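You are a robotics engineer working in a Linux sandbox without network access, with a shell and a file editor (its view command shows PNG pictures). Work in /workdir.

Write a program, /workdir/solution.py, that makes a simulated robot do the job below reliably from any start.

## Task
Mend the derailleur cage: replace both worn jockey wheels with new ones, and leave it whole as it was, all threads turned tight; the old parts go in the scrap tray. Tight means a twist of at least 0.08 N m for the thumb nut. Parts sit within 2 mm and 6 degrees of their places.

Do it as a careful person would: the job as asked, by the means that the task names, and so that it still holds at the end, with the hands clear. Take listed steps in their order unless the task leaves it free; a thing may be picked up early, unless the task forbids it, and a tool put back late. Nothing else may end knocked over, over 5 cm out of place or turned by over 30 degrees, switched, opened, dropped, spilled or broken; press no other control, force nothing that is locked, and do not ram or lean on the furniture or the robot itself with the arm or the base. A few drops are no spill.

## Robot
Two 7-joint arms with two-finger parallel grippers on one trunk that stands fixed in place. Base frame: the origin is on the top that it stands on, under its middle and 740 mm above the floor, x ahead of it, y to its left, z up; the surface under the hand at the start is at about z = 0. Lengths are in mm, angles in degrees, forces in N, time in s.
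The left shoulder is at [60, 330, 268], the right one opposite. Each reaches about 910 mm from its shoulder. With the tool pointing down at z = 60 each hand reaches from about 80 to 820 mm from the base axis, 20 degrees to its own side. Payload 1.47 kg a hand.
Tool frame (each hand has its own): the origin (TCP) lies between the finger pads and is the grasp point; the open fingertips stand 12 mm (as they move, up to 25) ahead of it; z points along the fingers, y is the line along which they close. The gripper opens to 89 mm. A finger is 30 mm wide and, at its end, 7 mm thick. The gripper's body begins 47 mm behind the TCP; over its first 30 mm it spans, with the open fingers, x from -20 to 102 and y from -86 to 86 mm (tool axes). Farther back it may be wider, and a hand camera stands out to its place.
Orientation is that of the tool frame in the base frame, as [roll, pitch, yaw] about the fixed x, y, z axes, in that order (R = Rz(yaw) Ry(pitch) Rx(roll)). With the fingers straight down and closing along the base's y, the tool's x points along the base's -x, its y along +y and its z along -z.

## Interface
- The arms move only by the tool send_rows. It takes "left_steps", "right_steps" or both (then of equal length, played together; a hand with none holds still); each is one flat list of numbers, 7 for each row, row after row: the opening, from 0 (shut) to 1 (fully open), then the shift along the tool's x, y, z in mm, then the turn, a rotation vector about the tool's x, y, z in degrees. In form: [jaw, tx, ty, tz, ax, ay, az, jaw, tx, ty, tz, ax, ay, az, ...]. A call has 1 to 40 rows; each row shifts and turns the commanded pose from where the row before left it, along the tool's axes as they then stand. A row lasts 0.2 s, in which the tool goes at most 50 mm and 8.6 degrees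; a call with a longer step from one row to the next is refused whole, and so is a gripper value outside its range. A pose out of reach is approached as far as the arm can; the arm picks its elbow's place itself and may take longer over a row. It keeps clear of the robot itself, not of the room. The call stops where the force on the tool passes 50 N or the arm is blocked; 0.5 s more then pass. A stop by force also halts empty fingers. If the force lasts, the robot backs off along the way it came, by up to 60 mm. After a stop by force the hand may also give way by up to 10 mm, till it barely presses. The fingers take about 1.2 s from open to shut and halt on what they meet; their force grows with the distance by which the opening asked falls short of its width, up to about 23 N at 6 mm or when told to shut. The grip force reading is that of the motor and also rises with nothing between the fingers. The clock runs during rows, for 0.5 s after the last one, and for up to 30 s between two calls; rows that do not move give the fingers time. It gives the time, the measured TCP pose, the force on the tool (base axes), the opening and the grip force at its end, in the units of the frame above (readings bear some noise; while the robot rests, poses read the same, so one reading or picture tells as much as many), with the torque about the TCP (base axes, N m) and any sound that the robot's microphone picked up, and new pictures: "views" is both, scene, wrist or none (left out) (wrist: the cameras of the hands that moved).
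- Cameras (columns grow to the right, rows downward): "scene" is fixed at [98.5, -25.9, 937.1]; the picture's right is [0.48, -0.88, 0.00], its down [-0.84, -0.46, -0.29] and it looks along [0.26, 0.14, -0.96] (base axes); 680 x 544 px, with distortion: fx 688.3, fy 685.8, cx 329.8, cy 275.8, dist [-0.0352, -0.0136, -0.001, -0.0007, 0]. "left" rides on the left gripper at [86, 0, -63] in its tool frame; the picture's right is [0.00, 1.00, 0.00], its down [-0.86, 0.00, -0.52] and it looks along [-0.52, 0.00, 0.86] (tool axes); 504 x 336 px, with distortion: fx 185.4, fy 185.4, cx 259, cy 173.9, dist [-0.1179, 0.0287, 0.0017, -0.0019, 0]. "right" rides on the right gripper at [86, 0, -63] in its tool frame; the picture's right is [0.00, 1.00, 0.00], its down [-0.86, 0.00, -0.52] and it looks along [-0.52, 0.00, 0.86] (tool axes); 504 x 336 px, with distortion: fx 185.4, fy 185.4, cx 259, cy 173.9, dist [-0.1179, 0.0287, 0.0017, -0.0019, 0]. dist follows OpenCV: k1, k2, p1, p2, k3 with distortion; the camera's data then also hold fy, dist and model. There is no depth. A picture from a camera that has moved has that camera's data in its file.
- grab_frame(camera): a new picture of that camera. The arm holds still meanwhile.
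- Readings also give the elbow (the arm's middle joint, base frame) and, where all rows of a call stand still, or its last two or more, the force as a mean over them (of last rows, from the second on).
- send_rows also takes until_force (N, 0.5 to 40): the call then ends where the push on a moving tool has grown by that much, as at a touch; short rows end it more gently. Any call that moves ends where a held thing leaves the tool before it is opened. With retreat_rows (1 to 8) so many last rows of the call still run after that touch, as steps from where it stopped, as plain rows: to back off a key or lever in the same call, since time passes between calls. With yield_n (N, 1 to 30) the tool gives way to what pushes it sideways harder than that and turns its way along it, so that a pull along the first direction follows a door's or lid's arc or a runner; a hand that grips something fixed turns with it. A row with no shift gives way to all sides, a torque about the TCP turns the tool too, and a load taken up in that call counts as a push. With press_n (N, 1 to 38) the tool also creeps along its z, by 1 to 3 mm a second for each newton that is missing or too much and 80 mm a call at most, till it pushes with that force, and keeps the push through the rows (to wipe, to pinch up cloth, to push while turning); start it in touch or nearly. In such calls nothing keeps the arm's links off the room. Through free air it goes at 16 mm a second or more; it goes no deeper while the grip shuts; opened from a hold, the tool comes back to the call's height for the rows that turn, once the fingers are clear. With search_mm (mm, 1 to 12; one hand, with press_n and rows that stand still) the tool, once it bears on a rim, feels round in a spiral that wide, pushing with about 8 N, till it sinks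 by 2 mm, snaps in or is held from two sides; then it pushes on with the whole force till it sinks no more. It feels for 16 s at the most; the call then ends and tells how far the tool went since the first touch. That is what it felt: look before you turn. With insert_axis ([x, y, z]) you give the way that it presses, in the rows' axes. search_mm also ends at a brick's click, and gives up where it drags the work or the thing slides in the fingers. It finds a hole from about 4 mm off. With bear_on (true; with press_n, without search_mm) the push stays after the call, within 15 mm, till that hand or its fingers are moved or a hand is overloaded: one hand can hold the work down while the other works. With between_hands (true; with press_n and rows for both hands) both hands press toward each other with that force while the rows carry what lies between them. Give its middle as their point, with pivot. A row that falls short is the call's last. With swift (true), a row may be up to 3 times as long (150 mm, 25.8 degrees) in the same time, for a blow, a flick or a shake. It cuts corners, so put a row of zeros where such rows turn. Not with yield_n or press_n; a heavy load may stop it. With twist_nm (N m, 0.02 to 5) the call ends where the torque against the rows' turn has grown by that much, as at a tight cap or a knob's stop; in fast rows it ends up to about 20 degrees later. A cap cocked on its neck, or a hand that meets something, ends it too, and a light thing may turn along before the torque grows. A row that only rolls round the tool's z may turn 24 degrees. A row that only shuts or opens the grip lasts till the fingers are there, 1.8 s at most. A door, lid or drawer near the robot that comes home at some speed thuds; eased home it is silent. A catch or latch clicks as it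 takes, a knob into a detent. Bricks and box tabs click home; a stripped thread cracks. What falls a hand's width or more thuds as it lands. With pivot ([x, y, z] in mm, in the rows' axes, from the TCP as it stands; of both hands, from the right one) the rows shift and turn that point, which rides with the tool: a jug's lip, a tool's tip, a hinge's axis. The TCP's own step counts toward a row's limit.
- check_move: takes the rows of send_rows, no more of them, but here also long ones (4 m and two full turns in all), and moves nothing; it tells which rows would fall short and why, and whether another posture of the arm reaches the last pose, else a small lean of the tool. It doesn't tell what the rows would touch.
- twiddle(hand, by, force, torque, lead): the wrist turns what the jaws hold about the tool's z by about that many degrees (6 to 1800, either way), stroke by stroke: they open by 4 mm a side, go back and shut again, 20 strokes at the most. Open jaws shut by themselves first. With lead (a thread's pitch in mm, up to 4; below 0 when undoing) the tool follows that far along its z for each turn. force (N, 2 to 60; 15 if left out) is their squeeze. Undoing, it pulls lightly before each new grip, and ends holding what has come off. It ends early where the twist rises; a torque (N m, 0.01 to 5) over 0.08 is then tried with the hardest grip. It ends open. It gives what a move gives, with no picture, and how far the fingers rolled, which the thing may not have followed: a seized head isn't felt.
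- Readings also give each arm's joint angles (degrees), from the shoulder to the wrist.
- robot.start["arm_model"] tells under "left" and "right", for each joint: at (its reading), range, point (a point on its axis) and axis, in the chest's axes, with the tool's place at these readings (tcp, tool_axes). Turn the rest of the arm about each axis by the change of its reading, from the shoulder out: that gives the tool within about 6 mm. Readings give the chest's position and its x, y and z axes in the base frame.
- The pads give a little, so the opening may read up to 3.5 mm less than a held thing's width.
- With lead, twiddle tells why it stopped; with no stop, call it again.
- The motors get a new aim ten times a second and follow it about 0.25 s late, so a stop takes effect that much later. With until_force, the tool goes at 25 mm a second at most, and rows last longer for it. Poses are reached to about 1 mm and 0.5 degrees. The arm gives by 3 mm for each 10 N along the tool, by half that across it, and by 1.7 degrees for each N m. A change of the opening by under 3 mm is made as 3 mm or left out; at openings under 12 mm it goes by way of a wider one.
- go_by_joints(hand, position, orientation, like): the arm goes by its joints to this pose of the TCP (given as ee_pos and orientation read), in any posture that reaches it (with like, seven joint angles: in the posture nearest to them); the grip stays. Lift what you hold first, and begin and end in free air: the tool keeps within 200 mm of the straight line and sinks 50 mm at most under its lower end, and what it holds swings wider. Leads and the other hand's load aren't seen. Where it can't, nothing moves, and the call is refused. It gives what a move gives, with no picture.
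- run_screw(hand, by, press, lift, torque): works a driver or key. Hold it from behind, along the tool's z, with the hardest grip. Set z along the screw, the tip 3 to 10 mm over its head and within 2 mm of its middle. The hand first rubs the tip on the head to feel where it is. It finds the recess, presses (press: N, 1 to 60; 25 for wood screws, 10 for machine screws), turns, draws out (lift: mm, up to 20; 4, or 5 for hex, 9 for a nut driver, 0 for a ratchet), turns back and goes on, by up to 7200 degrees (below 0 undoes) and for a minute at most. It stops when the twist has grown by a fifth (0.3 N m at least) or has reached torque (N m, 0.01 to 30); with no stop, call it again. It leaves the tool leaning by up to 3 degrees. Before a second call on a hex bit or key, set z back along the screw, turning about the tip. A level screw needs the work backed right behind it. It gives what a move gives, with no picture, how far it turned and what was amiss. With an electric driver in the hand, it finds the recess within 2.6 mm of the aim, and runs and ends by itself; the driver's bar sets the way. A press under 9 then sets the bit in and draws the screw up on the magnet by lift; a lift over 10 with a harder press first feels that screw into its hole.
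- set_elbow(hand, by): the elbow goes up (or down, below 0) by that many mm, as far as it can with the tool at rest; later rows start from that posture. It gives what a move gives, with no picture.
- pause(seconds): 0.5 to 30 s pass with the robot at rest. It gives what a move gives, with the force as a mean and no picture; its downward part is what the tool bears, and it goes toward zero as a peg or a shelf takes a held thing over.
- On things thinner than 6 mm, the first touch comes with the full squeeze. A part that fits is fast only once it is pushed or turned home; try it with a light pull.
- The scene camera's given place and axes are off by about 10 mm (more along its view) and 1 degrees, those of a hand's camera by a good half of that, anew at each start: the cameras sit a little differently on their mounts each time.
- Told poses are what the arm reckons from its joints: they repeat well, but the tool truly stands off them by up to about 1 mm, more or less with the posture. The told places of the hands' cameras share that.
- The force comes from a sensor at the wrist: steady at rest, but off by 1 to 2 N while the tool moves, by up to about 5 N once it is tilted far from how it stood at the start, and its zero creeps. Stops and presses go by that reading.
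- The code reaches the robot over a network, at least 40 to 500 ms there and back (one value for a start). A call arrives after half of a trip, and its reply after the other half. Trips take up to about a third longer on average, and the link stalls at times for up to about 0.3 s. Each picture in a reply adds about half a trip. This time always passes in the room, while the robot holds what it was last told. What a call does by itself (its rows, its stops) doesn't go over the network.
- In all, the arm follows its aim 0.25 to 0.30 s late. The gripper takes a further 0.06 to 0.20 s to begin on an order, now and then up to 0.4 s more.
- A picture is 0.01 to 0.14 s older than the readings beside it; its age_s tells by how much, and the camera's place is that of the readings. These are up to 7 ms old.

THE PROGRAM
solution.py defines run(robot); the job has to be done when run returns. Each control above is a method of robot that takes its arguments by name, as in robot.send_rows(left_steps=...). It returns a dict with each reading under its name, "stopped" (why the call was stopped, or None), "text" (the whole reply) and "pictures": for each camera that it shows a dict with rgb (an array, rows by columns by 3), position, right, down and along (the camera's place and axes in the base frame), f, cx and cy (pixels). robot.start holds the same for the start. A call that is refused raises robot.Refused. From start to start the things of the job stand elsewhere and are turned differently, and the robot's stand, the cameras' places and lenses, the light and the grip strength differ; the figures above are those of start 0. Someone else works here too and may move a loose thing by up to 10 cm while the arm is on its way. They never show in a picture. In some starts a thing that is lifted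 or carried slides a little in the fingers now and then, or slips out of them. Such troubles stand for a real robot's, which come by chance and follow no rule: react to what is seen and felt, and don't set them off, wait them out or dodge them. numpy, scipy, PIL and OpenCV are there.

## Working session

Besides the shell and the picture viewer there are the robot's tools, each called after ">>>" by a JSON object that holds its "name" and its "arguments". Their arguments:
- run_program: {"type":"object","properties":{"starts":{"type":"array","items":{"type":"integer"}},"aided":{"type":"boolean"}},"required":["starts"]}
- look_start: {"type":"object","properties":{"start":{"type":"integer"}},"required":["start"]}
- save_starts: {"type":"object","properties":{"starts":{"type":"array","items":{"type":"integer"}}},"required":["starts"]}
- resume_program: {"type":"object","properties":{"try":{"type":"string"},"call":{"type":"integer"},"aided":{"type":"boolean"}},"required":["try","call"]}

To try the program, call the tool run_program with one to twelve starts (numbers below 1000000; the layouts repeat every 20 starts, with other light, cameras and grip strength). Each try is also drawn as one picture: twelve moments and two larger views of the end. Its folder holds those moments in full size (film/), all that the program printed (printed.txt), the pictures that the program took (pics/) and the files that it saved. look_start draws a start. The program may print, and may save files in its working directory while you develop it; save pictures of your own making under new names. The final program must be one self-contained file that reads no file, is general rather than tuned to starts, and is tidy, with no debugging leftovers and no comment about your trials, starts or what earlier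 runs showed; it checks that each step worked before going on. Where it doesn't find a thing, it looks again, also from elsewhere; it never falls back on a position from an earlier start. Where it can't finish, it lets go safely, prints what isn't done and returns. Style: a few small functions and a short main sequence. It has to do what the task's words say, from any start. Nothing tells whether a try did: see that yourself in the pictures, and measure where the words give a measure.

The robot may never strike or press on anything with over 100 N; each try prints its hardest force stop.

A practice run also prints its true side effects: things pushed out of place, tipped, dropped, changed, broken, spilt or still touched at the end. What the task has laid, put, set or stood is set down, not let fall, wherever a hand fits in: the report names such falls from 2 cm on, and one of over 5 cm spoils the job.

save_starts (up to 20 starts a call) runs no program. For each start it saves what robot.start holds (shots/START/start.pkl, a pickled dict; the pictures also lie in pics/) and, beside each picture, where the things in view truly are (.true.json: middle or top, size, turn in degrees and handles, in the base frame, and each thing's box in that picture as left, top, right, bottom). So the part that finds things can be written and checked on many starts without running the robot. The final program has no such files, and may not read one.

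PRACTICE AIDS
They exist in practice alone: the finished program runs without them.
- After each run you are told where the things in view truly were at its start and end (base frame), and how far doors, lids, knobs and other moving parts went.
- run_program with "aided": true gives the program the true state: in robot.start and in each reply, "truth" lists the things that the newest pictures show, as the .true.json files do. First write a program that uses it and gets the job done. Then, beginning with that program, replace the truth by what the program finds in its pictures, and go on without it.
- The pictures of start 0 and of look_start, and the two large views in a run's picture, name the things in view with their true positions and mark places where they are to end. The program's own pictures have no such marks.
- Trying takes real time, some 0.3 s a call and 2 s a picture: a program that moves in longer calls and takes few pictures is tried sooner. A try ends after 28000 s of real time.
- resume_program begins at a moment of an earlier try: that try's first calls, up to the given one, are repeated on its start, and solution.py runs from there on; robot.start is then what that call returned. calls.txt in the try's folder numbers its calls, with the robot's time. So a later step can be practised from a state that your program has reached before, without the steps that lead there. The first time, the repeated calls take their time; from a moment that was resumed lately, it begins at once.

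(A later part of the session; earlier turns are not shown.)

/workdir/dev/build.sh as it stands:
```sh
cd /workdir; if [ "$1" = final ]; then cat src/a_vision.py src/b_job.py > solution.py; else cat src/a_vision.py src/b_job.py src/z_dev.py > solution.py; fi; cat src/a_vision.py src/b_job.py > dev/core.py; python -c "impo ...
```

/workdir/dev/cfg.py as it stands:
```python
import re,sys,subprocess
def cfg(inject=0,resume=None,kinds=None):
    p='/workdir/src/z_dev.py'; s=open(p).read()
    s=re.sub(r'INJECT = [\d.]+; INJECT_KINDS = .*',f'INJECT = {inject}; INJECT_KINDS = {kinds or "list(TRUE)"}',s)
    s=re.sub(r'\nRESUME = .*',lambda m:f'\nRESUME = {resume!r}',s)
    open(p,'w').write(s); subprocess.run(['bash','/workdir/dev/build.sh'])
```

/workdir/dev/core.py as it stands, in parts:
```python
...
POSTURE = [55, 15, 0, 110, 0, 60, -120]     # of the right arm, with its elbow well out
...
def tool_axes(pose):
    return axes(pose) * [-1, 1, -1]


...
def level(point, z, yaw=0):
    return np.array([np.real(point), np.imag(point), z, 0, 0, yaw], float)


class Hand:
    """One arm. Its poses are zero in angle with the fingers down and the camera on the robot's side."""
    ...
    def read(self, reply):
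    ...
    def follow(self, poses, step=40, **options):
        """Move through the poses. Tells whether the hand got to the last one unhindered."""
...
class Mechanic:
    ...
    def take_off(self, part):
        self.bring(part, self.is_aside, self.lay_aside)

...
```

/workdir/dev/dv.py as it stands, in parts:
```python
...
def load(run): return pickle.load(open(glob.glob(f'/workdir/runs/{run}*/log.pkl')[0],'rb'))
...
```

```bash
cd /workdir/runs; cat 025_start202/pics/065_right.json | head -c 700; echo; cat > ../dev/path.py <<'E'
import sys,glob,json,numpy as np
def path(run):
    out=[]
    for f in sorted(glob.glob(f'/workdir/runs/{run}/pics/*_right.json')):
        j=json.load(open(f)); n=int(f.split('/')[-1][:3])
        r,d,a=(np.array(j[k]) for k in('right','down','along')); x=-.857*d-.516*a; z=-.516*d+.857*a
        tcp=np.array(j['position'])-86*x+63*z; out.append((n,tcp,np.degrees(np.arctan2(-x[1],-x[0]))))
    return out
if __name__=='__main__':
    P=path(sys.argv[1])[10:]
    for (n,p,y),(n2,p2,y2) in zip(P[::2],P[1::2]):
        m=(p+p2)/2; c=m[0]+1j*m[1]-np.exp(1j*np.radians(y))*(75-m[2]/5)
        print(f'{n}:({c.real:.0f},{c.imag:.0f}) z{m[2]:.0f} y{y:.0f}',end=' | ')
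    print()
E
for s in 202 209 210 217 211; do echo == $s; python ../dev/path.py 025_start$s; done
```

```text
== 202
30:(328,125) z101 y-0 | 55:(373,40) z101 y0 | 59:(329,195) z101 y0 | 80:(276,248) z101 y-0 | 90:(277,261) z103 y-166 | 94:(276,247) z200 y-0 | 98:(257,235) z101 y-0 | 108:(263,311) z137 y-125 | 117:(275,118) z200 y-0 | 121:(275,324) z199 y-0 | 130:(264,311) z199 y-0 | 136:(263,308) z197 y-0 | 144:(263,308) z197 y-0 | 153:(263,308) z197 y-0 | 161:(263,308) z198 y-0 | 169:(263,308) z197 y-0 | 177:(263,308) z197 y-0 | 186:(263,308) z197 y-0 | 194:(263,308) z197 y-0 | 202:(263,308) z197 y-0 | 
== 209
29:(329,74) z101 y0 | 54:(375,-11) z100 y0 | 60:(329,144) z101 y0 | 84:(271,201) z100 y0 | 88:(330,108) z101 y0 | 107:(440,19) z100 y0 | 111:(330,74) z101 y-0 | 128:(325,-2) z100 y-0 | 132:(330,144) z100 y0 | 148:(392,74) z101 y0 | 153:(330,74) z101 y0 | 157:(307,-114) z161 y0 | 173:(264,-119) z101 y0 | 177:(294,-119) z162 y0 | 181:(329,144) z101 y-0 | 185:(293,-119) z161 y-0 | 201:(324,-120) z101 y0 | 205:(294,-119) z161 y0 | 209:(238,69) z100 y-0 | 225:(330,74) z101 y0 | 229:(237,154) z101 y-0 | 246:(330,144) z100 y0 | 252:(325,-4) z101 y0 | 270:(330,74) z101 y0 | 274:(392,74) z100 y-0 | 288:(336,135) z101 y0 | 295:(343,134) z101 y0 | 303:(376,115) z101 y0 | 311:(365,95) z100 y0 | 322:(392,96) z100 y-0 | 326:(392,95) z101 y180 | 339:(367,95) z101 y0 | 350:(400,93) z101 y-0 | 367:(329,144) z100 y-0 | 371:(440,19) z100 y-0 | 388:(330,109) z100 y-1 | 392:(375,-11) z101 y-1 | 412:(330,74) z101 y0 | 426:(330,74) z101 y0 | 430:(270,201) z101 y0 | 449:(330,144) z101 y0 | 463:(330,143) z100 y-0 | 468:(265,-119) z101 y-0 | 472:(294,-119) z161 y-0 | 476:(324,-118) z101 y-0 | 480:(294,-119) z161 y-0 | 
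== 210
27:(332,76) z101 y-0 | 52:(376,-10) z101 y-0 | 59:(330,145) z101 y-0 | 82:(272,202) z101 y0 | 87:(331,111) z101 y-0 | 105:(441,21) z101 y0 | 109:(330,75) z100 y0 | 126:(326,-2) z101 y-0 | 130:(330,146) z100 y-0 | 147:(393,76) z101 y0 | 151:(330,76) z100 y0 | 155:(298,-125) z161 y0 | 171:(265,-118) z101 y-0 | 175:(295,-118) z162 y0 | 179:(331,146) z101 y-0 | 184:(295,-116) z161 y0 | 199:(325,-118) z101 y0 | 203:(295,-116) z161 y0 | 208:(239,70) z101 y0 | 223:(331,76) z101 y-0 | 228:(239,155) z101 y-0 | 244:(331,146) z101 y0 | 249:(326,-2) z101 y0 | 267:(330,76) z101 y-0 | 273:(394,75) z101 y-0 | 290:(331,145) z101 y0 | 295:(441,19) z101 y-0 | 311:(331,111) z101 y-0 | 315:(376,-10) z101 y-0 | 328:(376,-10) z101 y0 | 332:(375,-9) z101 y180 | 336:(376,-10) z200 y0 | 340:(418,24) z101 y-0 | 360:(331,76) z101 y-0 | 375:(331,76) z101 y0 | 379:(273,202) z101 y-0 | 399:(330,146) z101 y0 | 412:(331,145) z100 y0 | 417:(266,-116) z101 y0 | 421:(295,-117) z162 y0 | 425:(326,-116) z101 y0 | 429:(295,-118) z162 y-0 | 
== 217
29:(328,76) z101 y0 | 54:(374,-9) z101 y0 | 58:(329,146) z101 y0 | 82:(271,202) z100 y0 | 87:(329,111) z101 y0 | 105:(440,21) z101 y0 | 109:(330,76) z101 y0 | 126:(325,-1) z101 y0 | 130:(329,146) z101 y0 | 146:(391,76) z101 y0 | 150:(329,76) z101 y-0 | 154:(286,-113) z161 y0 | 170:(264,-118) z101 y0 | 174:(294,-117) z162 y0 | 178:(329,145) z100 y-0 | 182:(295,-117) z162 y0 | 198:(325,-117) z101 y0 | 202:(295,-118) z161 y0 | 206:(238,71) z101 y0 | 223:(329,76) z101 y0 | 227:(237,156) z101 y-0 | 243:(328,146) z101 y0 | 247:(324,-1) z101 y0 | 265:(330,75) z101 y0 | 271:(393,75) z101 y0 | 289:(329,145) z101 y0 | 293:(439,21) z100 y0 | 310:(329,110) z101 y1 | 314:(376,-9) z101 y1 | 331:(375,-9) z101 y-0 | 351:(329,76) z101 y-0 | 365:(329,75) z101 y0 | 369:(270,202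) z101 y0 | 389:(329,146) z101 y0 | 403:(329,145) z101 y0 | 407:(264,-117) z101 y0 | 411:(295,-118) z162 y0 | 415:(323,-117) z101 y0 | 419:(295,-117) z161 y-0 | 
== 211
31:(330,73) z101 y0 | 56:(375,-10) z101 y-0 | 61:(329,145) z101 y-0 | 84:(271,201) z101 y0 | 89:(330,110) z100 y-0 | 107:(440,19) z101 y0 | 111:(330,74) z101 y0 | 128:(325,-2) z101 y-0 | 132:(330,144) z101 y-0 | 149:(392,75) z100 y0 | 153:(330,74) z101 y0 | 158:(293,-113) z161 y0 | 174:(264,-119) z101 y0 | 178:(294,-118) z161 y-0 | 182:(329,144) z101 y-0 | 186:(294,-118) z161 y-0 | 202:(324,-118) z100 y0 | 206:(294,-118) z161 y0 | 210:(238,69) z101 y0 | 226:(330,74) z101 y-0 | 231:(238,154) z101 y0 | 246:(330,144) z101 y-0 | 250:(325,-3) z100 y-0 | 268:(330,74) z100 y-0 | 274:(392,74) z101 y-0 | 292:(330,144) z100 y-0 | 296:(440,19) z100 y0 | 313:(330,109) z101 y0 | 317:(375,-10) z100 y-0 | 337:(330,75) z101 y0 | 352:(330,75) z101 y0 | 356:(272,202) z101 y0 | 376:(329,144) z101 y0 | 389:(329,145) z101 y-0 | 394:(265,-118) z100 y-0 | 398:(294,-118) z161 y0 | 402:(325,-118) z101 y0 | 406:(294,-117) z161 y-0 | cat: 025_start202/pics/065_right.json: No such file or directory
```

```bash
cd /workdir/dev; grep -E "^mount" ../runs/026_start202/moves.txt; python - <<'E'
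import pickle
from cfg import cfg
L=pickle.load(open('/workdir/runs/026_start202/log.pkl','rb'))
m=[round(float(x),3) for x in L['meas'][0]['mount']]
cfg(0,dict(mount=m,origin=328.5+160j,do="job.nuts[0].pose=level(373+40j,9); job.nuts[1].pose=level(276+248j,59); job.take_off(job.nuts[1])"))
E
```

```text
mount [ 2.4 -0.6  0.7  0.4  0.1 -0.6] origin (328.8+159.7j) yaw -90.0 tray [294.2 -70.1  11.    0.    0.    0. ]
```

>>> {"name": "resume_program", "arguments": {"try": "025_start202", "call": 62, "aided": true}}

```text
start 202: the program ran to its end; ended at 664 s after 130 calls; force stops 0; side effects: none; picture: runs/027_start202/film.png
truly, at the start (base frame, mm): new jockey wheel middle [238.0, 205.0, 15.0], turned -90.0 degrees; new jockey wheel middle [238.0, 120.0, 15.0], turned -90.0 degrees; cage plate middle [330.0, 160.0, 52.0], turned -90.0 degrees; thumb nut middle [330.0, 195.0, 59.0], turned -90.0 degrees; thumb nut middle [330.0, 125.0, 59.0], turned -90.0 degrees; worn jockey wheel middle [330.0, 195.0, 44.0], turned -90.0 degrees; worn jockey wheel middle [330.0, 125.0, 44.0], turned -90.0 degrees; scrap tray top [295.0, -68.0, 3.0], turned -90.0 degrees; leaflet middle [625.0, 140.0, 133.0], turned -92.0 degrees; scrap tray middle [295.0, -68.0, 11.0], turned -90.0 degrees; leaflet middle [399.0, 750.0, 133.0], turned -90.0 degrees; lamp lens middle [405.0, -225.0, 15.0], turned -90.0 degrees; side lens middle [310.0, -185.0, 15.0], turned -90.0 degrees; seventeen-tooth cog middle [235.0, 662.0, 21.0], turned -90.0 degrees; side lens middle [310.0, -235.0, 15.0], turned -90.0 degrees; lockring middle [242.0, 750.0, 14.0], turned -90.0 degrees
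truly, at the end (base frame, mm): new jockey wheel middle [238.0, 205.0, 15.0], turned -87.0 degrees; new jockey wheel middle [238.0, 120.0, 15.0], turned -90.0 degrees; cage plate middle [330.0, 160.0, 52.0], turned -90.0 degrees; thumb nut middle [257.0, 235.0, 13.0], turned 145.0 degrees; thumb nut middle [375.0, 39.0, 9.0], turned 160.0 degrees; worn jockey wheel middle [330.0, 195.0, 44.0], turned -90.0 degrees; worn jockey wheel middle [330.0, 125.0, 44.0], turned -90.0 degrees; scrap tray top [295.0, -68.0, 3.0], turned -90.0 degrees; sixteen-tooth cog middle [168.0, 560.0, 21.0], turned -90.0 degrees; leaflet middle [625.0, 140.0, 133.0], turned -92.0 degrees; seventeen-tooth cog middle [235.0, 662.0, 21.0], turned -90.0 degrees; leaflet middle [399.0, 750.0, 133.0], turned -90.0 degrees; scrap tray middle [295.0, -68.0, 11.0], turned -90.0 degrees; lockring middle [242.0, 750.0, 14.0], turned -90.0 degrees
52   measure thumb nut guess [241.3 187.2 -21.3] -> 0.81 [241.1 186.8 -23.9 -22.4  -3.4   3.7] true ([257.0, 235.0, 13.0], 145.0, 90)
54   pick thumb nut False hang 0.0 w 27.2
60   measure thumb nut guess [241.1 186.8 -23.9] -> 0.81 [241.4 186.4 -24.4 -24.9  -8.5  -2.9] true ([257.0, 235.0, 13.0], 145.0, 90)
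60   DRAG thumb nut [241.4 186.4 -24.4 -24.9  -8.5  -2.9] (-35-35j)
68   measure thumb nut guess [241.4 186.4 -24.4] -> 0.81 [241.3 186.4 -24.2 -25.6  -6.6  -1.8] true ([257.0, 235.0, 13.0], 145.0, 90)
70   pick thumb nut False hang 0.0 w 27.2
76   measure thumb nut guess [241.3 186.4 -24.2] -> 0.81 [241.  186.3 -24.5 -23.8  -2.1  10.2] true ([257.0, 235.0, 13.0], 145.0, 90)
76   DRAG thumb nut [241.  186.3 -24.5 -23.8  -2.1  10.2] (-35-35j)
84   measure thumb nut guess [241.  186.3 -24.5] -> 0.80 [241.4 186.3 -25.1 -22.2  -4.9  -1.3] true ([257.0, 235.0, 13.0], 145.0, 90)
86   pick thumb nut False hang 0.0 w 26.8
92   measure thumb nut guess [241.4 186.3 -25.1] -> 0.81 [241.1 186.8 -23.5 -24.   -2.2  -3. ] true ([257.0, 235.0, 13.0], 145.0, 90)
92   DRAG thumb nut [241.1 186.8 -23.5 -24.   -2.2  -3. ] (-35-35j)
100   measure thumb nut guess [241.1 186.8 -23.5] -> 0.80 [241.3 186.5 -24.7 -23.   -5.7  -3.8] true ([257.0, 235.0, 13.0], 145.0, 90)
102   pick thumb nut False hang 0.0 w 26.8
108   measure thumb nut guess [241.3 186.5 -24.7] -> 0.81 [241.5 186.  -24.7 -24.3  -9.1   6.5] true ([257.0, 235.0, 13.0], 145.0, 90)
108   DRAG thumb nut [241.5 186.  -24.7 -24.3  -9.1   6.5] (-35-35j)
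116   measure thumb nut guess [241.5 186.  -24.7] -> 0.80 [240.9 187.9 -21.1 -21.9  -4.8   3.5] true ([257.0, 235.0, 13.0], 145.0, 90)
118   pick thumb nut False hang 0.0 w 26.8
124   measure thumb nut guess [240.9 187.9 -21.1] -> 0.80 [241.2 185.8 -25.4 -24.4  -1.2   9.9] true ([257.0, 235.0, 13.0], 145.0, 90)
124   DRAG thumb nut [241.2 185.8 -25.4 -24.4  -1.2   9.9] (-35-35j)
Traceback (most recent call last):
  File "solution.py", line 684, in take_off
    self.bring(part, self.is_aside, self.lay_aside)
    ~~~~~~~~~~^^^^^^^^^^^^^^^^^^^^^^^^^^^^^^^^^^^^^
  File "solution.py", line 782, in g
    r = f(self, *a)
  File "solution.py", line 681, in bring
    raise Stuck(f'a {part.kind.name} could not be put in place')
<run_path>.Stuck: a thumb nut could not be put in place
clock 664 cpu 38 calls 127
```

```bash
cd /workdir; head -64 runs/027_start202/moves.txt | cut -c1-330
```

```text
BRING thumb nut lay_aside
    1 send  [276.9 247.3 149.9] yaw -84.1 F [-0.6 -0.3 -0.2] w 88.4 J3 24.9 t 482.0 
    2 go_b  [276.6 247.8 149.9] yaw 0.1 F [-0.4  0.1  0.2] w 88.4 J3 5.3 t 484.8 
    3 send  [331.2 210.9  99.8] yaw 0.0 F [-0.3 -0.5  0.1] w 88.4 J3 4.7 t 486.3 
    5 send  [330.8 285.1 100.3] yaw 0.0 F [-0.6 -0.5 -0.2] w 88.4 J3 5.5 t 487.9 
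  measure thumb nut guess [276. 248.  59.] ->  None true ([257.0, 235.0, 13.0], 145.0, 90)
    7 send  [230.2 284.4 100.2] yaw -165.2 F [-0.3 -0.2  0.3] w 88.4 J3 35.2 t 495.3 ['right hand out of reach, approached as far as the arm can: row 22 (row 22: the arm would meet the other arm; short by 4.0 mm and 7.0 degrees)']
    8 send  [230.3 284.3 105.1] yaw -165.1 F [-0.4 -0.2  0. ] w 88.4 J3 35.4 t 496.3 ['right hand out of reach, approached as far as the arm can: row 1 (row 1: the arm would meet the other arm; short by 20.0 mm and 0.0 degrees)']
    9 send  [230.3 284.3 105. ] yaw -165.1 F [-0.4 -0.1 -0.2] w 88.4 J3 35.4 t 497.4 ['right hand out of reach, approached as far as the arm can: row 1 (row 1: the arm would meet the other arm; short by 5.0 mm and 7.0 degrees)']
    10 send  [230.3 284.3 105. ] yaw -165.1 F [-0.4 -0.2  0. ] w 88.4 J3 35.4 t 498.4 ['right hand out of reach, approached as far as the arm can: row 1 (row 1: the arm would meet the other arm; short by 23.0 mm and 0.0 degrees)']
    12 send  [220.4 212.5 100.8] yaw -179.8 F [-0.4  0.   0.1] w 88.4 J3 37.5 t 501.0 
  measure thumb nut guess [276. 248.  59.] ->  None true ([257.0, 235.0, 13.0], 145.0, 90)
    14 send  [311.8 193.4 198.8] yaw -0.2 F [-0.7 -0.2  0.1] w 88.4 J3 70.7 t 508.4 
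    16 send  [311.6 301.7 199.5] yaw -0.2 F [-0.3 -0.5 -0.2] w 88.4 J3 57.8 t 510.4 
  WIDE thumb nut guess [276. 248.  35.] -> 0.57 [247.8 184.2   1.4  85.3  32.2   3.9] true ([257.0, 235.0, 13.0], 145.0, 90)
    18 send  [302.  147.6 100.8] yaw -0.1 F [-0.5 -0.3  0. ] w 88.4 J3 69.4 t 517.2 
    20 send  [303.5 220.9  99.9] yaw -0.2 F [-0.6 -0.3 -0.1] w 88.4 J3 62.5 t 518.7 
  measure thumb nut guess [247.8 184.2   1.4] -> 0.31 [255.5 193.2   5.1  94.4  44.8  -4.3] true ([257.0, 235.0, 13.0], 145.0, 90)
    22 send  [218.9 220.9  99.7] yaw -137.9 F [-0.6 -0.1 -0.2] w 88.4 J3 42.7 t 524.7 ['right hand out of reach, approached as far as the arm can: row 18 (row 18: the arm would meet the other arm; short by 2.0 mm and 3.0 degrees)']
    23 send  [218.4 221.1  99.7] yaw -137.8 F [-0.5 -0.3 -0.1] w 88.4 J3 42.7 t 525.6 ['right hand out of reach, approached as far as the arm can: row 1 (row 1: the arm would meet the other arm; short by 25.0 mm and 0.0 degrees)']
    24 go_b  [219.  221.1  99.8] yaw 0.1 F [-0.6 -0.1  0. ] w 88.4 J3 9.0 t 529.6 
    25 send  [209.3 221.1  99.5] yaw -70.2 F [ 0.  -0.1 -0.3] w 88.4 J3 79.6 t 533.8 ['right hand out of reach, approached as far as the arm can: row 10 (row 10: the arm would meet the other arm; short by 1.0 mm and 8.0 degrees)']
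    26 send  [209.1 221.  100.5] yaw -70.2 F [-0.3 -0.1 -0.3] w 88.4 J3 79.7 t 534.7 ['right hand out of reach, approached as far as the arm can: row 1 (row 1: the arm would meet the other arm; short by 24.0 mm and 0.0 degrees)']
    28 send  [192.1 147.2 101.1] yaw -180.4 F [-1.3 -0.5  0.1] w 88.4 J3 76.6 t 538.9 
  measure thumb nut guess [247.8 184.2   1.4] -> 0.39 [244.7 189.6  -4.4 -38.6 -11.6   2.8] true ([257.0, 235.0, 13.0], 145.0, 90)
    30 send  [310.5  65.  199.3] yaw -0.1 F [-0.9 -0.4 -0.4] w 88.4 J3 106.1 t 545.9 
    32 send  [310.7 171.3 199. ] yaw -0.3 F [-0.8  0.1 -0.2] w 88.4 J3 96.8 t 547.7 
  WIDE thumb nut guess [276. 118.  35.] -> 0.40 [345.7   1.1  10.1  76.9   5.8   0.8] true ([257.0, 235.0, 13.0], 145.0, 90)
    34 send  [310.1 322.9 198.8] yaw -0.1 F [-0.7 -0.2 -0.5] w 88.4 J3 52.2 t 555.9 
    36 send  [310.3 322.8 198.5] yaw -0.1 F [-0.6 -0.5 -0.2] w 88.4 J3 52.0 t 557.2 ['right hand out of reach, approached as far as the arm can: row 1 (row 1: the arm is stretched; short by 38.0 mm and 0.0 degrees)']
    37 send  [310.3 322.8 198.4] yaw -0.1 F [-0.6 -0.5 -0.2] w 88.4 J3 52.0 t 558.2 
    38 go_b  [310.3 322.6 198.4] yaw 0.0 F [-0.8  0.2  0.2] w 88.4 J3 13.1 t 559.9 
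    39 send  [310.3 323.9 198.3] yaw 0.0 F [-0.4 -0.2 -0.1] w 88.4 J3 11.6 t 560.9 ['right hand out of reach, approached as far as the arm can: row 1 (row 1: the arm is stretched; short by 35.0 mm and 0.0 degrees)']
  WIDE thumb nut guess [276. 378.  35.] -> 0.44 [380.8 273.3 -58.6   0.    0.  -16. ] true ([257.0, 235.0, 13.0], 145.0, 90)
    41 send  [299.7 310.6 199. ] yaw 0.0 F [-0.7 -0.4 -0.4] w 88.4 J3 6.9 t 566.5 ['right hand out of reach, approached as far as the arm can: row 1 (row 1: the arm would meet the other arm; short by 17.0 mm and 0.0 degrees)']
    42 send  [299.5 310.8 198.9] yaw 0.0 F [-0.6 -0.4 -0.2] w 88.4 J3 6.9 t 567.5 ['right hand out of reach, approached as far as the arm can: row 1 (row 1: the arm would meet the other arm; short by 38.0 mm and 0.0 degrees)']
    44 send  [299.5 310.8 198.9] yaw 0.0 F [-0.7 -0.5 -0.1] w 88.4 J3 6.9 t 568.9 ['right hand out of reach, approached as far as the arm can: row 1 (row 1: the arm would meet the other arm; short by 33.0 mm and 0.0 degrees)']
    45 send  [299.5 310.8 198.9] yaw 0.0 F [-0.7 -0.3 -0.4] w 88.4 J3 6.9 t 569.9 ['right hand out of reach, approached as far as the arm can: row 1 (row 1: the arm would meet the other arm; short by 33.0 mm and 0.0 degrees)']
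  WIDE thumb nut guess [166. 248.  35.] -> 0.74 [241.3 187.2 -21.3 -21.6 -12.5   7.9] true ([257.0, 235.0, 13.0], 145.0, 90)
    47 send  [299.4 309.5 197.8] yaw 0.0 F [-0.5  0.  -0.2] w 88.4 J3 6.9 t 576.5 ['right hand out of reach, approached as far as the arm can: row 1 (row 1: the arm would meet the other arm; short by 37.0 mm and 0.0 degrees)']
    48 send  [299.3 309.5 197.7] yaw 0.0 F [-0.3  0.  -0.1] w 88.4 J3 6.9 t 577.5 ['right hand out of reach, approached as far as the arm can: row 1 (row 1: the arm would meet the other arm; short by 37.0 mm and 0.0 degrees)']
    50 send  [299.3 309.5 197.7] yaw 0.0 F [-0.6 -0.1  0. ] w 88.4 J3 6.9 t 578.9 ['right hand out of reach, approached as far as the arm can: row 1 (row 1: the arm would meet the other arm; short by 32.0 mm and 0.0 degrees)']
    51 send  [299.3 309.5 197.7] yaw 0.0 F [-0.4  0.1 -0.4] w 88.4 J3 6.9 t 579.8 ['right hand out of reach, approached as far as the arm can: row 1 (row 1: the arm would meet the other arm; short by 32.0 mm and 0.0 degrees)']
  measure thumb nut guess [241.3 187.2 -21.3] -> 0.81 [241.1 186.8 -23.9 -22.4  -3.4   3.7] true ([257.0, 235.0, 13.0], 145.0, 90)
    53 send  [299.3 309.5 197.7] yaw 0.0 F [-0.3 -0.2 -0.2] w 27.2 J3 6.9 t 582.9 ['right hand out of reach, approached as far as the arm can: row 1 (row 1: the arm would meet the other arm; short by 15.0 mm and 7.0 degrees)']
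    54 send  [299.2 309.5 197.7] yaw 0.0 F [-0.5 -0.1 -0.2] w 27.2 J3 6.9 t 583.8 ['right hand out of reach, approached as far as the arm can: row 1 (row 1: the arm would meet the other arm; short by 15.0 mm and 7.0 degrees)']
  pick thumb nut False hang 0.0 w 27.2
    55 send  [299.3 309.5 197.6] yaw 0.0 F [-0.6 -0.1 -0.3] w 88.8 J3 6.9 t 585.4 ['right hand out of reach, approached as far as the arm can: row 1 (row 1: the arm would meet the other arm; short by 37.0 mm and 0.0 degrees)']
    56 send  [299.3 309.5 197.6] yaw 0.0 F [-0.4  0.  -0.3] w 88.8 J3 6.9 t 586.4 ['right hand out of reach, approached as far as the arm can: row 1 (row 1: the arm would meet the other arm; short by 37.0 mm and 0.0 degrees)']
    58 send  [299.3 309.5 197.6] yaw 0.0 F [-0.5 -0.1 -0.3] w 88.8 J3 6.9 t 587.7 ['right hand out of reach, approached as far as the arm can: row 1 (row 1: the arm would meet the other arm; short by 33.0 mm and 0.0 degrees)']
    59 send  [299.3 309.5 197.6] yaw 0.0 F [-0.5 -0.1 -0.3] w 88.8 J3 6.9 t 588.7 ['right hand out of reach, approached as far as the arm can: row 1 (row 1: the arm would meet the other arm; short by 33.0 mm and 0.0 degrees)']
  measure thumb nut guess [241.1 186.8 -23.9] -> 0.81 [241.4 186.4 -24.4 -24.9  -8.5  -2.9] true ([257.0, 235.0, 13.0], 145.0, 90)
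  DRAG thumb nut [241.4 186.4 -24.4 -24.9  -8.5  -2.9] (-35-35j)
    61 send  [299.3 309.5 197.6] yaw 0.0 F [-0.5  0.  -0.4] w 1.2 J3 6.9 t 591.9 ['right hand out of reach, approached as far as the arm can: row 1 (row 1: the arm would meet the other arm; short by 10.0 mm and 8.0 degrees)']
    62 send  [299.3 309.5 197.6] yaw 0.0 F [-0.6 -0.1 -0.2] w 0.0 J3 6.9 t 592.9 ['right hand out of reach, approached as far as the arm can: row 1 (row 1: the arm would meet the other arm; short by 10.0 mm and 8.0 degrees)']
    63 send  [299.3 309.5 197.5] yaw 0.0 F [-0.3  0.  -0.3] w 81.2 J3 6.9 t 594.4 ['right hand out of reach, approached as far as the arm can: row 1 (row 1: the arm would meet the other arm; short by 37.0 mm and 0.0 degrees)']
    64 send  [299.3 309.5 197.5] yaw 0.0 F [-0.7 -0.1 -0.5] w 88.8 J3 6.9 t 595.4 ['right hand out of reach, approached as far as the arm can: row 1 (row 1: the arm would meet the other arm; short by 37.0 mm and 0.0 degrees)']
    66 send  [299.3 309.5 197.5] yaw 0.0 F [-0.5 -0.1 -0.4] w 88.8 J3 6.9 t 596.7 ['right hand out of reach, approached as far as the arm can: row 1 (row 1: the arm would meet the other arm; short by 33.0 mm and 0.0 degrees)']
    67 send  [299.3 309.5 197.5] yaw 0.0 F [-0.6  0.  -0.5] w 88.8 J3 6.9 t 597.6 ['right hand out of reach, approached as far as the arm can: row 1 (row 1: the arm would meet the other arm; short by 33.0 mm and 0.0 degrees)']
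  measure thumb nut guess [241.4 186.4 -24.4] -> 0.81 [241.3 186.4 -24.2 -25.6  -6.6  -1.8] true ([257.0, 235.0, 13.0], 145.0, 90)
    69 send  [299.3 309.4 197.5] yaw 0.0 F [-0.3  0.  -0.5] w 27.2 J3 6.9 t 600.7 ['right hand out of reach, approached as far as the arm can: row 1 (row 1: the arm would meet the other arm; short by 16.0 mm and 8.0 degrees)']
    70 send  [299.3 309.5 197.5] yaw 0.0 F [-0.4  0.  -0.2] w 27.2 J3 6.9 t 601.7 ['right hand out of reach, approached as far as the arm can: row 1 (row 1: the arm would meet the other arm; short by 16.0 mm and 8.0 degrees)']
  pick thumb nut False hang 0.0 w 27.2
    71 send  [299.3 309.4 197.4] yaw 0.0 F [-0.5  0.1 -0.2] w 88.8 J3 6.9 t 603.2 ['right hand out of reach, approached as far as the arm can: row 1 (row 1: the arm would meet the other arm; short by 37.0 mm and 0.0 degrees)']
```

```bash
cd /workdir; cat dev/core.py > solution.py; cat >> solution.py <<'E'

def run(robot):
    np.set_printoptions(precision=0, suppress=True, linewidth=200)
    left, hand = Hand(robot, 'left'), Hand(robot, 'right')
    print('start', robot.start['left_elbow'], robot.start['left_joint angles'])
    hand.follow([level(380 + 100j, 200)])
    hand.read(robot.go_by_joints(hand='right', position=[380, 100, 200], orientation=[180, 0, 180], like=POSTURE))
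    def probe():
        for yaw, z in ((0, 100), (0, 200), (-180, 100)):
            out = []
            for p in (300+310j, 250+310j, 200+310j, 250+250j, 200+250j, 150+250j, 200+190j, 150+190j, 150+120j):
                here, there = hand.aim, level(p, z, yaw); rows = []
                path = np.linspace(here, there, 26)
                for a, b in zip(path, path[1:]):
                    turn = Rotation.from_matrix(tool_axes(a).T @ tool_axes(b))
                    rows += [1, *(b - a)[:3] @ tool_axes(a), *turn.as_rotvec(degrees=True)]
                t = robot.check_move(right_steps=list(map(float, rows)))['text']
                out.append('O' if 'other arm' in t else 'S' if 'stretched' in t else 'x' if 'short' in t else '.')
            print('   ', yaw, z, ''.join(out), end='')
        print()
    for pose in (level(280 + 500j, 380), level(250 + 650j, 380), level(120 + 720j, 400, 45), level(60 + 800j, 400, 90)):
        ok = left.follow([pose]); r = robot.pause(seconds=.5)
        print(pose, ok, r['left_elbow'], r['left_joint angles']); probe()
    robot.grab_frame(camera='scene')
E
```

```text
(no output)
```

>>> {"name": "run_program", "arguments": {"starts": [2], "aided": true}}

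```text
start 2: the program ran to its end; ended at 70 s after 119 calls; force stops 0; side effects: none; picture: runs/028_start2/film.png
truly, at the start (base frame, mm): new jockey wheel middle [238.0, 205.0, 15.0], turned -90.0 degrees; new jockey wheel middle [238.0, 120.0, 15.0], turned -90.0 degrees; cage plate middle [330.0, 160.0, 52.0], turned -90.0 degrees; thumb nut middle [330.0, 195.0, 59.0], turned -90.0 degrees; thumb nut middle [330.0, 125.0, 59.0], turned -90.0 degrees; worn jockey wheel middle [330.0, 195.0, 44.0], turned -90.0 degrees; worn jockey wheel middle [330.0, 125.0, 44.0], turned -90.0 degrees; scrap tray top [295.0, -68.0, 3.0], turned -90.0 degrees; leaflet middle [625.0, 140.0, 133.0], turned -92.0 degrees; sixteen-tooth cog middle [168.0, 560.0, 21.0], turned -90.0 degrees; scrap tray middle [295.0, -68.0, 11.0], turned -90.0 degrees; leaflet middle [399.0, 750.0, 133.0], turned -90.0 degrees; seventeen-tooth cog middle [235.0, 662.0, 21.0], turned -90.0 degrees; lamp lens middle [405.0, -225.0, 15.0], turned -90.0 degrees; side lens middle [310.0, -185.0, 15.0], turned -90.0 degrees
truly, at the end (base frame, mm): new jockey wheel middle [238.0, 205.0, 15.0], turned -90.0 degrees; new jockey wheel middle [238.0, 120.0, 15.0], turned -90.0 degrees; cage plate middle [330.0, 160.0, 52.0], turned -90.0 degrees; thumb nut middle [330.0, 195.0, 59.0], turned -90.0 degrees; thumb nut middle [330.0, 125.0, 59.0], turned -90.0 degrees; worn jockey wheel middle [330.0, 195.0, 44.0], turned -90.0 degrees; worn jockey wheel middle [330.0, 125.0, 44.0], turned -90.0 degrees; scrap tray top [295.0, -68.0, 3.0], turned -90.0 degrees; leaflet middle [625.0, 140.0, 133.0], turned -92.0 degrees; scrap tray middle [295.0, -68.0, 11.0], turned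 -90.0 degrees; side lens middle [310.0, -185.0, 15.0], turned -90.0 degrees; lamp lens middle [405.0, -225.0, 15.0], turned -90.0 degrees; side lens middle [310.0, -235.0, 15.0], turned -90.0 degrees; circuit board middle [222.0, -232.0, 18.0], turned -90.0 degrees; nineteen-tooth cog middle [235.0, 840.0, 21.0], turned -90.0 degrees; lockring middle [242.0, 750.0, 14.0], turned -90.0 degrees
start [19.9, 223.0, 542.9] [-55.2, -30.4, 32.5, 125.9, 16.0, 80.9, 150.8]
[280. 500. 380.   0.   0.   0.] True [-6.2, 202.0, 529.0] [-57.9, -38.7, 12.5, 124.4, 7.8, 93.8, 132.3]
    0 100 ..O.OO.O.    0 200 .OOOOO.O.    -180 100 ..O.OO.O.
[250. 650. 380.   0.   0.   0.] True [39.9, 286.2, 562.0] [-62.6, -19.5, 2.6, 111.5, 0.8, 88.1, 119.6]
    0 100 ..O.OO.O.    0 200 .OOOOO.O.    -180 100 ..O.OO.O.
[120. 720. 400.   0.   0.  45.] True [48.9, 308.1, 565.0] [-74.5, -14.8, -5.6, 103.9, -1.5, 90.8, 144.9]
    0 100 ..O.OO.O.    0 200 OOOOOO.O.    -180 100 ..O.OO.O.
[ 60. 800. 400.   0.   0.  90.] True [85.1, 380.0, 560.2] [-176.4, -5.8, 81.8, 89.3, 5.6, 91.1, 175.4]
    0 100 ..O......    0 200 ..O..O...    -180 100 .....x...
```

```bash
cd /workdir; python - <<'E'
s=open('solution.py').read()
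a=s.index("    for pose in (level(280 + 500j, 380), level(250")
s=s[:a]+'''    for pos, like in (([60, 780, 400], [-90, 0, 0, 90, 0, 90, 180]), ([60, 860, 400], [-90, 10, 0, 100, 0, 90, 180]), ([60, 780, 400], [-180, 0, 90, 90, 0, 90, 180]),
                      ([60, 780, 400], [-135, 0, 45, 90, 0, 90, 180]), ([60, 780, 400], [0, 0, -90, 90, 0, 90, 180]), ([60, 780, 400], [90, 0, -180, 90, 0, 90, 180])):
        try: r = robot.go_by_joints(hand='left', position=pos, orientation=[180, 0, -90], like=like)
        except robot.Refused as e: print(pos, like, e); continue
        print(pos, like, r['left_elbow'], r['left_joint angles'], r['clock']); probe()
'''
open('solution.py','w').write(s)
import pickle,glob
for f in sorted(glob.glob('shots/*/start.pkl'))[:20]:
    d=pickle.load(open(f,'rb')); print(f[6:9],d['left_ee_pos'],d['left_joint angles'],d['left_elbow'])
print([j['range'] for j in d['arm_model']['left']['joints']] if 'joints' in d['arm_model']['left'] else d['arm_model']['left'])
E
```

```text
0/s [344.0, 309.6, 360.3] [68.3, -53.3, -35.6, 125.6, -28.5, 100.4, -140.7] [11.1, 535.9, 477.1]
1/s [413.9, 205.9, 306.8] [78.2, -32.0, -46.1, 123.1, -22.7, 81.1, -139.5] [71.1, 459.8, 536.0]
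10/ [355.9, 295.7, 338.5] [79.3, -57.7, -40.8, 127.1, -34.5, 100.9, -132.7] [51.1, 559.1, 457.9]
11/ [325.8, 217.1, 372.4] [65.3, -41.9, -26.0, 124.0, -17.1, 94.7, -136.1] [14.1, 486.0, 517.9]
12/ [377.3, 268.2, 325.9] [79.7, -50.6, -43.8, 126.5, -32.4, 94.0, -134.2] [59.9, 534.9, 482.9]
13/ [436.2, 307.7, 267.0] [80.0, -45.8, -57.8, 127.0, -37.6, 83.5, -142.8] [70.0, 526.1, 491.9]
14/ [343.9, 309.7, 359.3] [55.4, -46.9, -30.7, 126.5, -22.0, 95.6, -149.0] [-21.9, 496.0, 501.0]
15/ [379.2, 265.7, 355.8] [72.7, -43.5, -39.4, 121.7, -26.0, 94.0, -140.0] [40.9, 505.0, 507.8]
16/ [386.1, 254.5, 342.8] [78.2, -44.3, -42.8, 122.4, -28.4, 92.9, -136.9] [58.1, 510.8, 505.0]
17/ [364.5, 284.8, 357.3] [64.1, -44.3, -35.1, 123.9, -23.7, 94.3, -144.4] [11.0, 499.9, 508.0]
18/ [312.7, 235.4, 372.8] [64.2, -46.2, -25.2, 126.0, -18.0, 96.9, -136.1] [1.9, 500.0, 505.0]
19/ [405.9, 347.1, 306.7] [59.8, -41.7, -45.2, 127.0, -28.3, 85.7, -154.7] [8.0, 493.0, 511.0]
2/s [402.7, 411.3, 314.9] [-55.2, -30.4, 32.5, 125.9, 16.0, 80.9, 150.8] [19.9, 223.0, 542.9]
3/s [393.2, 243.9, 302.2] [65.9, -36.2, -39.0, 128.8, -22.1, 81.5, -143.8] [33.0, 472.0, 529.2]
4/s [385.8, 254.7, 312.6] [80.7, -48.4, -45.6, 127.5, -32.4, 90.3, -133.9] [65.9, 527.9, 490.3]
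5/s [376.7, 270.4, 340.5] [33.3, -32.1, -16.5, 126.5, -8.8, 84.6, -159.9] [-25.9, 404.0, 543.0]
6/s [393.8, 363.7, 306.7] [56.3, -44.1, -43.9, 128.5, -28.8, 86.9, -156.5] [-8.1, 496.9, 505.0]
7/s [361.4, 390.4, 341.0] [-49.2, -38.4, 26.1, 127.8, 15.8, 87.7, 151.1] [-17.0, 205.0, 526.9]
8/s [476.8, 415.4, 310.3] [-81.1, -23.1, 58.4, 113.8, 19.9, 79.4, 151.4] [90.1, 234.1, 548.2]
9/s [454.9, 404.0, 272.3] [-71.0, -25.2, 51.6, 123.9, 20.4, 73.5, 151.8] [68.1, 227.1, 547.0]
{'at': [-70.99, -25.17, 51.6, 123.86, 20.36, 73.46, 151.78], 'range': [[-175.0, 175.0], [-116.0, 118.0], [-175.0, 175.0], [-3.0, 181.0], [-175.0, 175.0], [-95.0, 178.0], [-175.0, 175.0]], 'point': [[60.0, 330.0, 0.0], [60.0, 330.0, 0.0], [19.4, 212.2, 265.2], [67.9, 226.7, 279.1], [388.2, 368.0, 251.1], [388.2, 368.0, 251.1], [455.1, 403.9, 154.1]], 'axis': [[0.0, 0.0, -1.0], [-0.9454, 0.3258, 0.0], [0.1386, 0.4021, -0.9051], [-0.3561, 0.873, 0.3333], [-0.8446, -0.4533, 0.2849], [-0.473, 0.8811, -0.0002], [0.0002, 0.0003, 1.0]], 'slides': [False, False, False, False, False, False, False], 'tcp': [455.1, 403.9, 4.3], 'tool_axes': [[-1.0, -0.0002, 0.0002], [-0.0002, 1.0, -0.0003], [-0.0002, -0.0003, -1.0]]}
```

>>> {"name": "run_program", "arguments": {"starts": [0], "aided": true}}

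```text
start 0: the program ran to its end; ended at 42 s after 170 calls; force stops 0; side effects: none; picture: runs/029_start0/film.png
truly, at the start (base frame, mm): new jockey wheel middle [238.0, 155.0, 15.0], turned -90.0 degrees; new jockey wheel middle [238.0, 70.0, 15.0], turned -90.0 degrees; cage plate middle [330.0, 110.0, 52.0], turned -90.0 degrees; thumb nut middle [330.0, 145.0, 59.0], turned -90.0 degrees; thumb nut middle [330.0, 75.0, 59.0], turned -90.0 degrees; worn jockey wheel middle [330.0, 145.0, 44.0], turned -90.0 degrees; worn jockey wheel middle [330.0, 75.0, 44.0], turned -90.0 degrees; scrap tray top [295.0, -118.0, 3.0], turned -90.0 degrees; leaflet middle [621.0, 37.0, 133.0], turned -93.0 degrees; scrap tray middle [295.0, -118.0, 11.0], turned -90.0 degrees; lamp lens middle [405.0, -275.0, 15.0], turned -90.0 degrees; side lens middle [310.0, -235.0, 15.0], turned -90.0 degrees; sixteen-tooth cog middle [168.0, 510.0, 21.0], turned -90.0 degrees; side lens middle [310.0, -285.0, 15.0], turned -90.0 degrees
truly, at the end (base frame, mm): new jockey wheel middle [238.0, 155.0, 15.0], turned -90.0 degrees; new jockey wheel middle [238.0, 70.0, 15.0], turned -90.0 degrees; cage plate middle [330.0, 110.0, 52.0], turned -90.0 degrees; thumb nut middle [330.0, 145.0, 59.0], turned -90.0 degrees; thumb nut middle [330.0, 75.0, 59.0], turned -90.0 degrees; worn jockey wheel middle [330.0, 145.0, 44.0], turned -90.0 degrees; worn jockey wheel middle [330.0, 75.0, 44.0], turned -90.0 degrees; scrap tray top [295.0, -118.0, 3.0], turned -90.0 degrees; leaflet middle [621.0, 37.0, 133.0], turned -93.0 degrees; scrap tray middle [295.0, -118.0, 11.0], turned -90.0 degrees; side lens middle [310.0, -235.0, 15.0], turned -90.0 degrees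; lamp lens middle [405.0, -275.0, 15.0], turned -90.0 degrees; nineteen-tooth cog middle [235.0, 790.0, 21.0], turned -90.0 degrees; side lens middle [310.0, -285.0, 15.0], turned -90.0 degrees; lockring middle [242.0, 700.0, 14.0], turned -90.0 degrees
start [11.1, 535.9, 477.1] [68.3, -53.3, -35.6, 125.6, -28.5, 100.4, -140.7]
[60, 780, 400] [-90, 0, 0, 90, 0, 90, 180] [89.0, 365.0, 561.9] [-152.6, -7.4, 57.6, 92.6, 6.2, 91.5, 174.8] 9.9
    0 100 ..O..x...    0 200 ..O..O...    -180 100 .....x...
[60, 860, 400] [-90, 10, 0, 100, 0, 90, 180] [93.9, 453.1, 537.1] [-59.7, 16.7, -39.3, 71.0, 10.5, 96.0, 173.4] 16.0
    0 100 ..O.OO...    0 200 .OOOOO.O.    -180 100 ..O.OO.O.
[60, 780, 400] [-180, 0, 90, 90, 0, 90, 180] [107.9, 366.8, 558.9] [-164.8, -11.3, 66.2, 92.7, 10.4, 91.9, 171.2] 22.2
    0 100 ..O..x...    0 200 ..O.OO...    -180 100 .....x...
[60, 780, 400] [-135, 0, 45, 90, 0, 90, 180] [87.0, 364.1, 563.0] [-149.5, -7.1, 54.7, 92.9, 5.9, 91.2, 174.9] 26.6
    0 100 ..O..x...    0 200 ..O..O...    -180 100 .....x...
[60, 780, 400] [0, 0, -90, 90, 0, 90, 180] [90.0, 365.0, 561.8] [26.1, 7.7, -121.4, 92.7, 6.6, 91.5, 174.7] 34.2
    0 100 ..O..O...    0 200 ..O.OO...    -180 100 .....O...
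[60, 780, 400] [90, 0, -180, 90, 0, 90, 180] [88.0, 363.7, 561.9] [29.1, 7.2, -123.9, 92.8, 6.0, 91.3, 175.2] 38.4
    0 100 ..O..x...    0 200 ..O..O...    -180 100 .....O...
```

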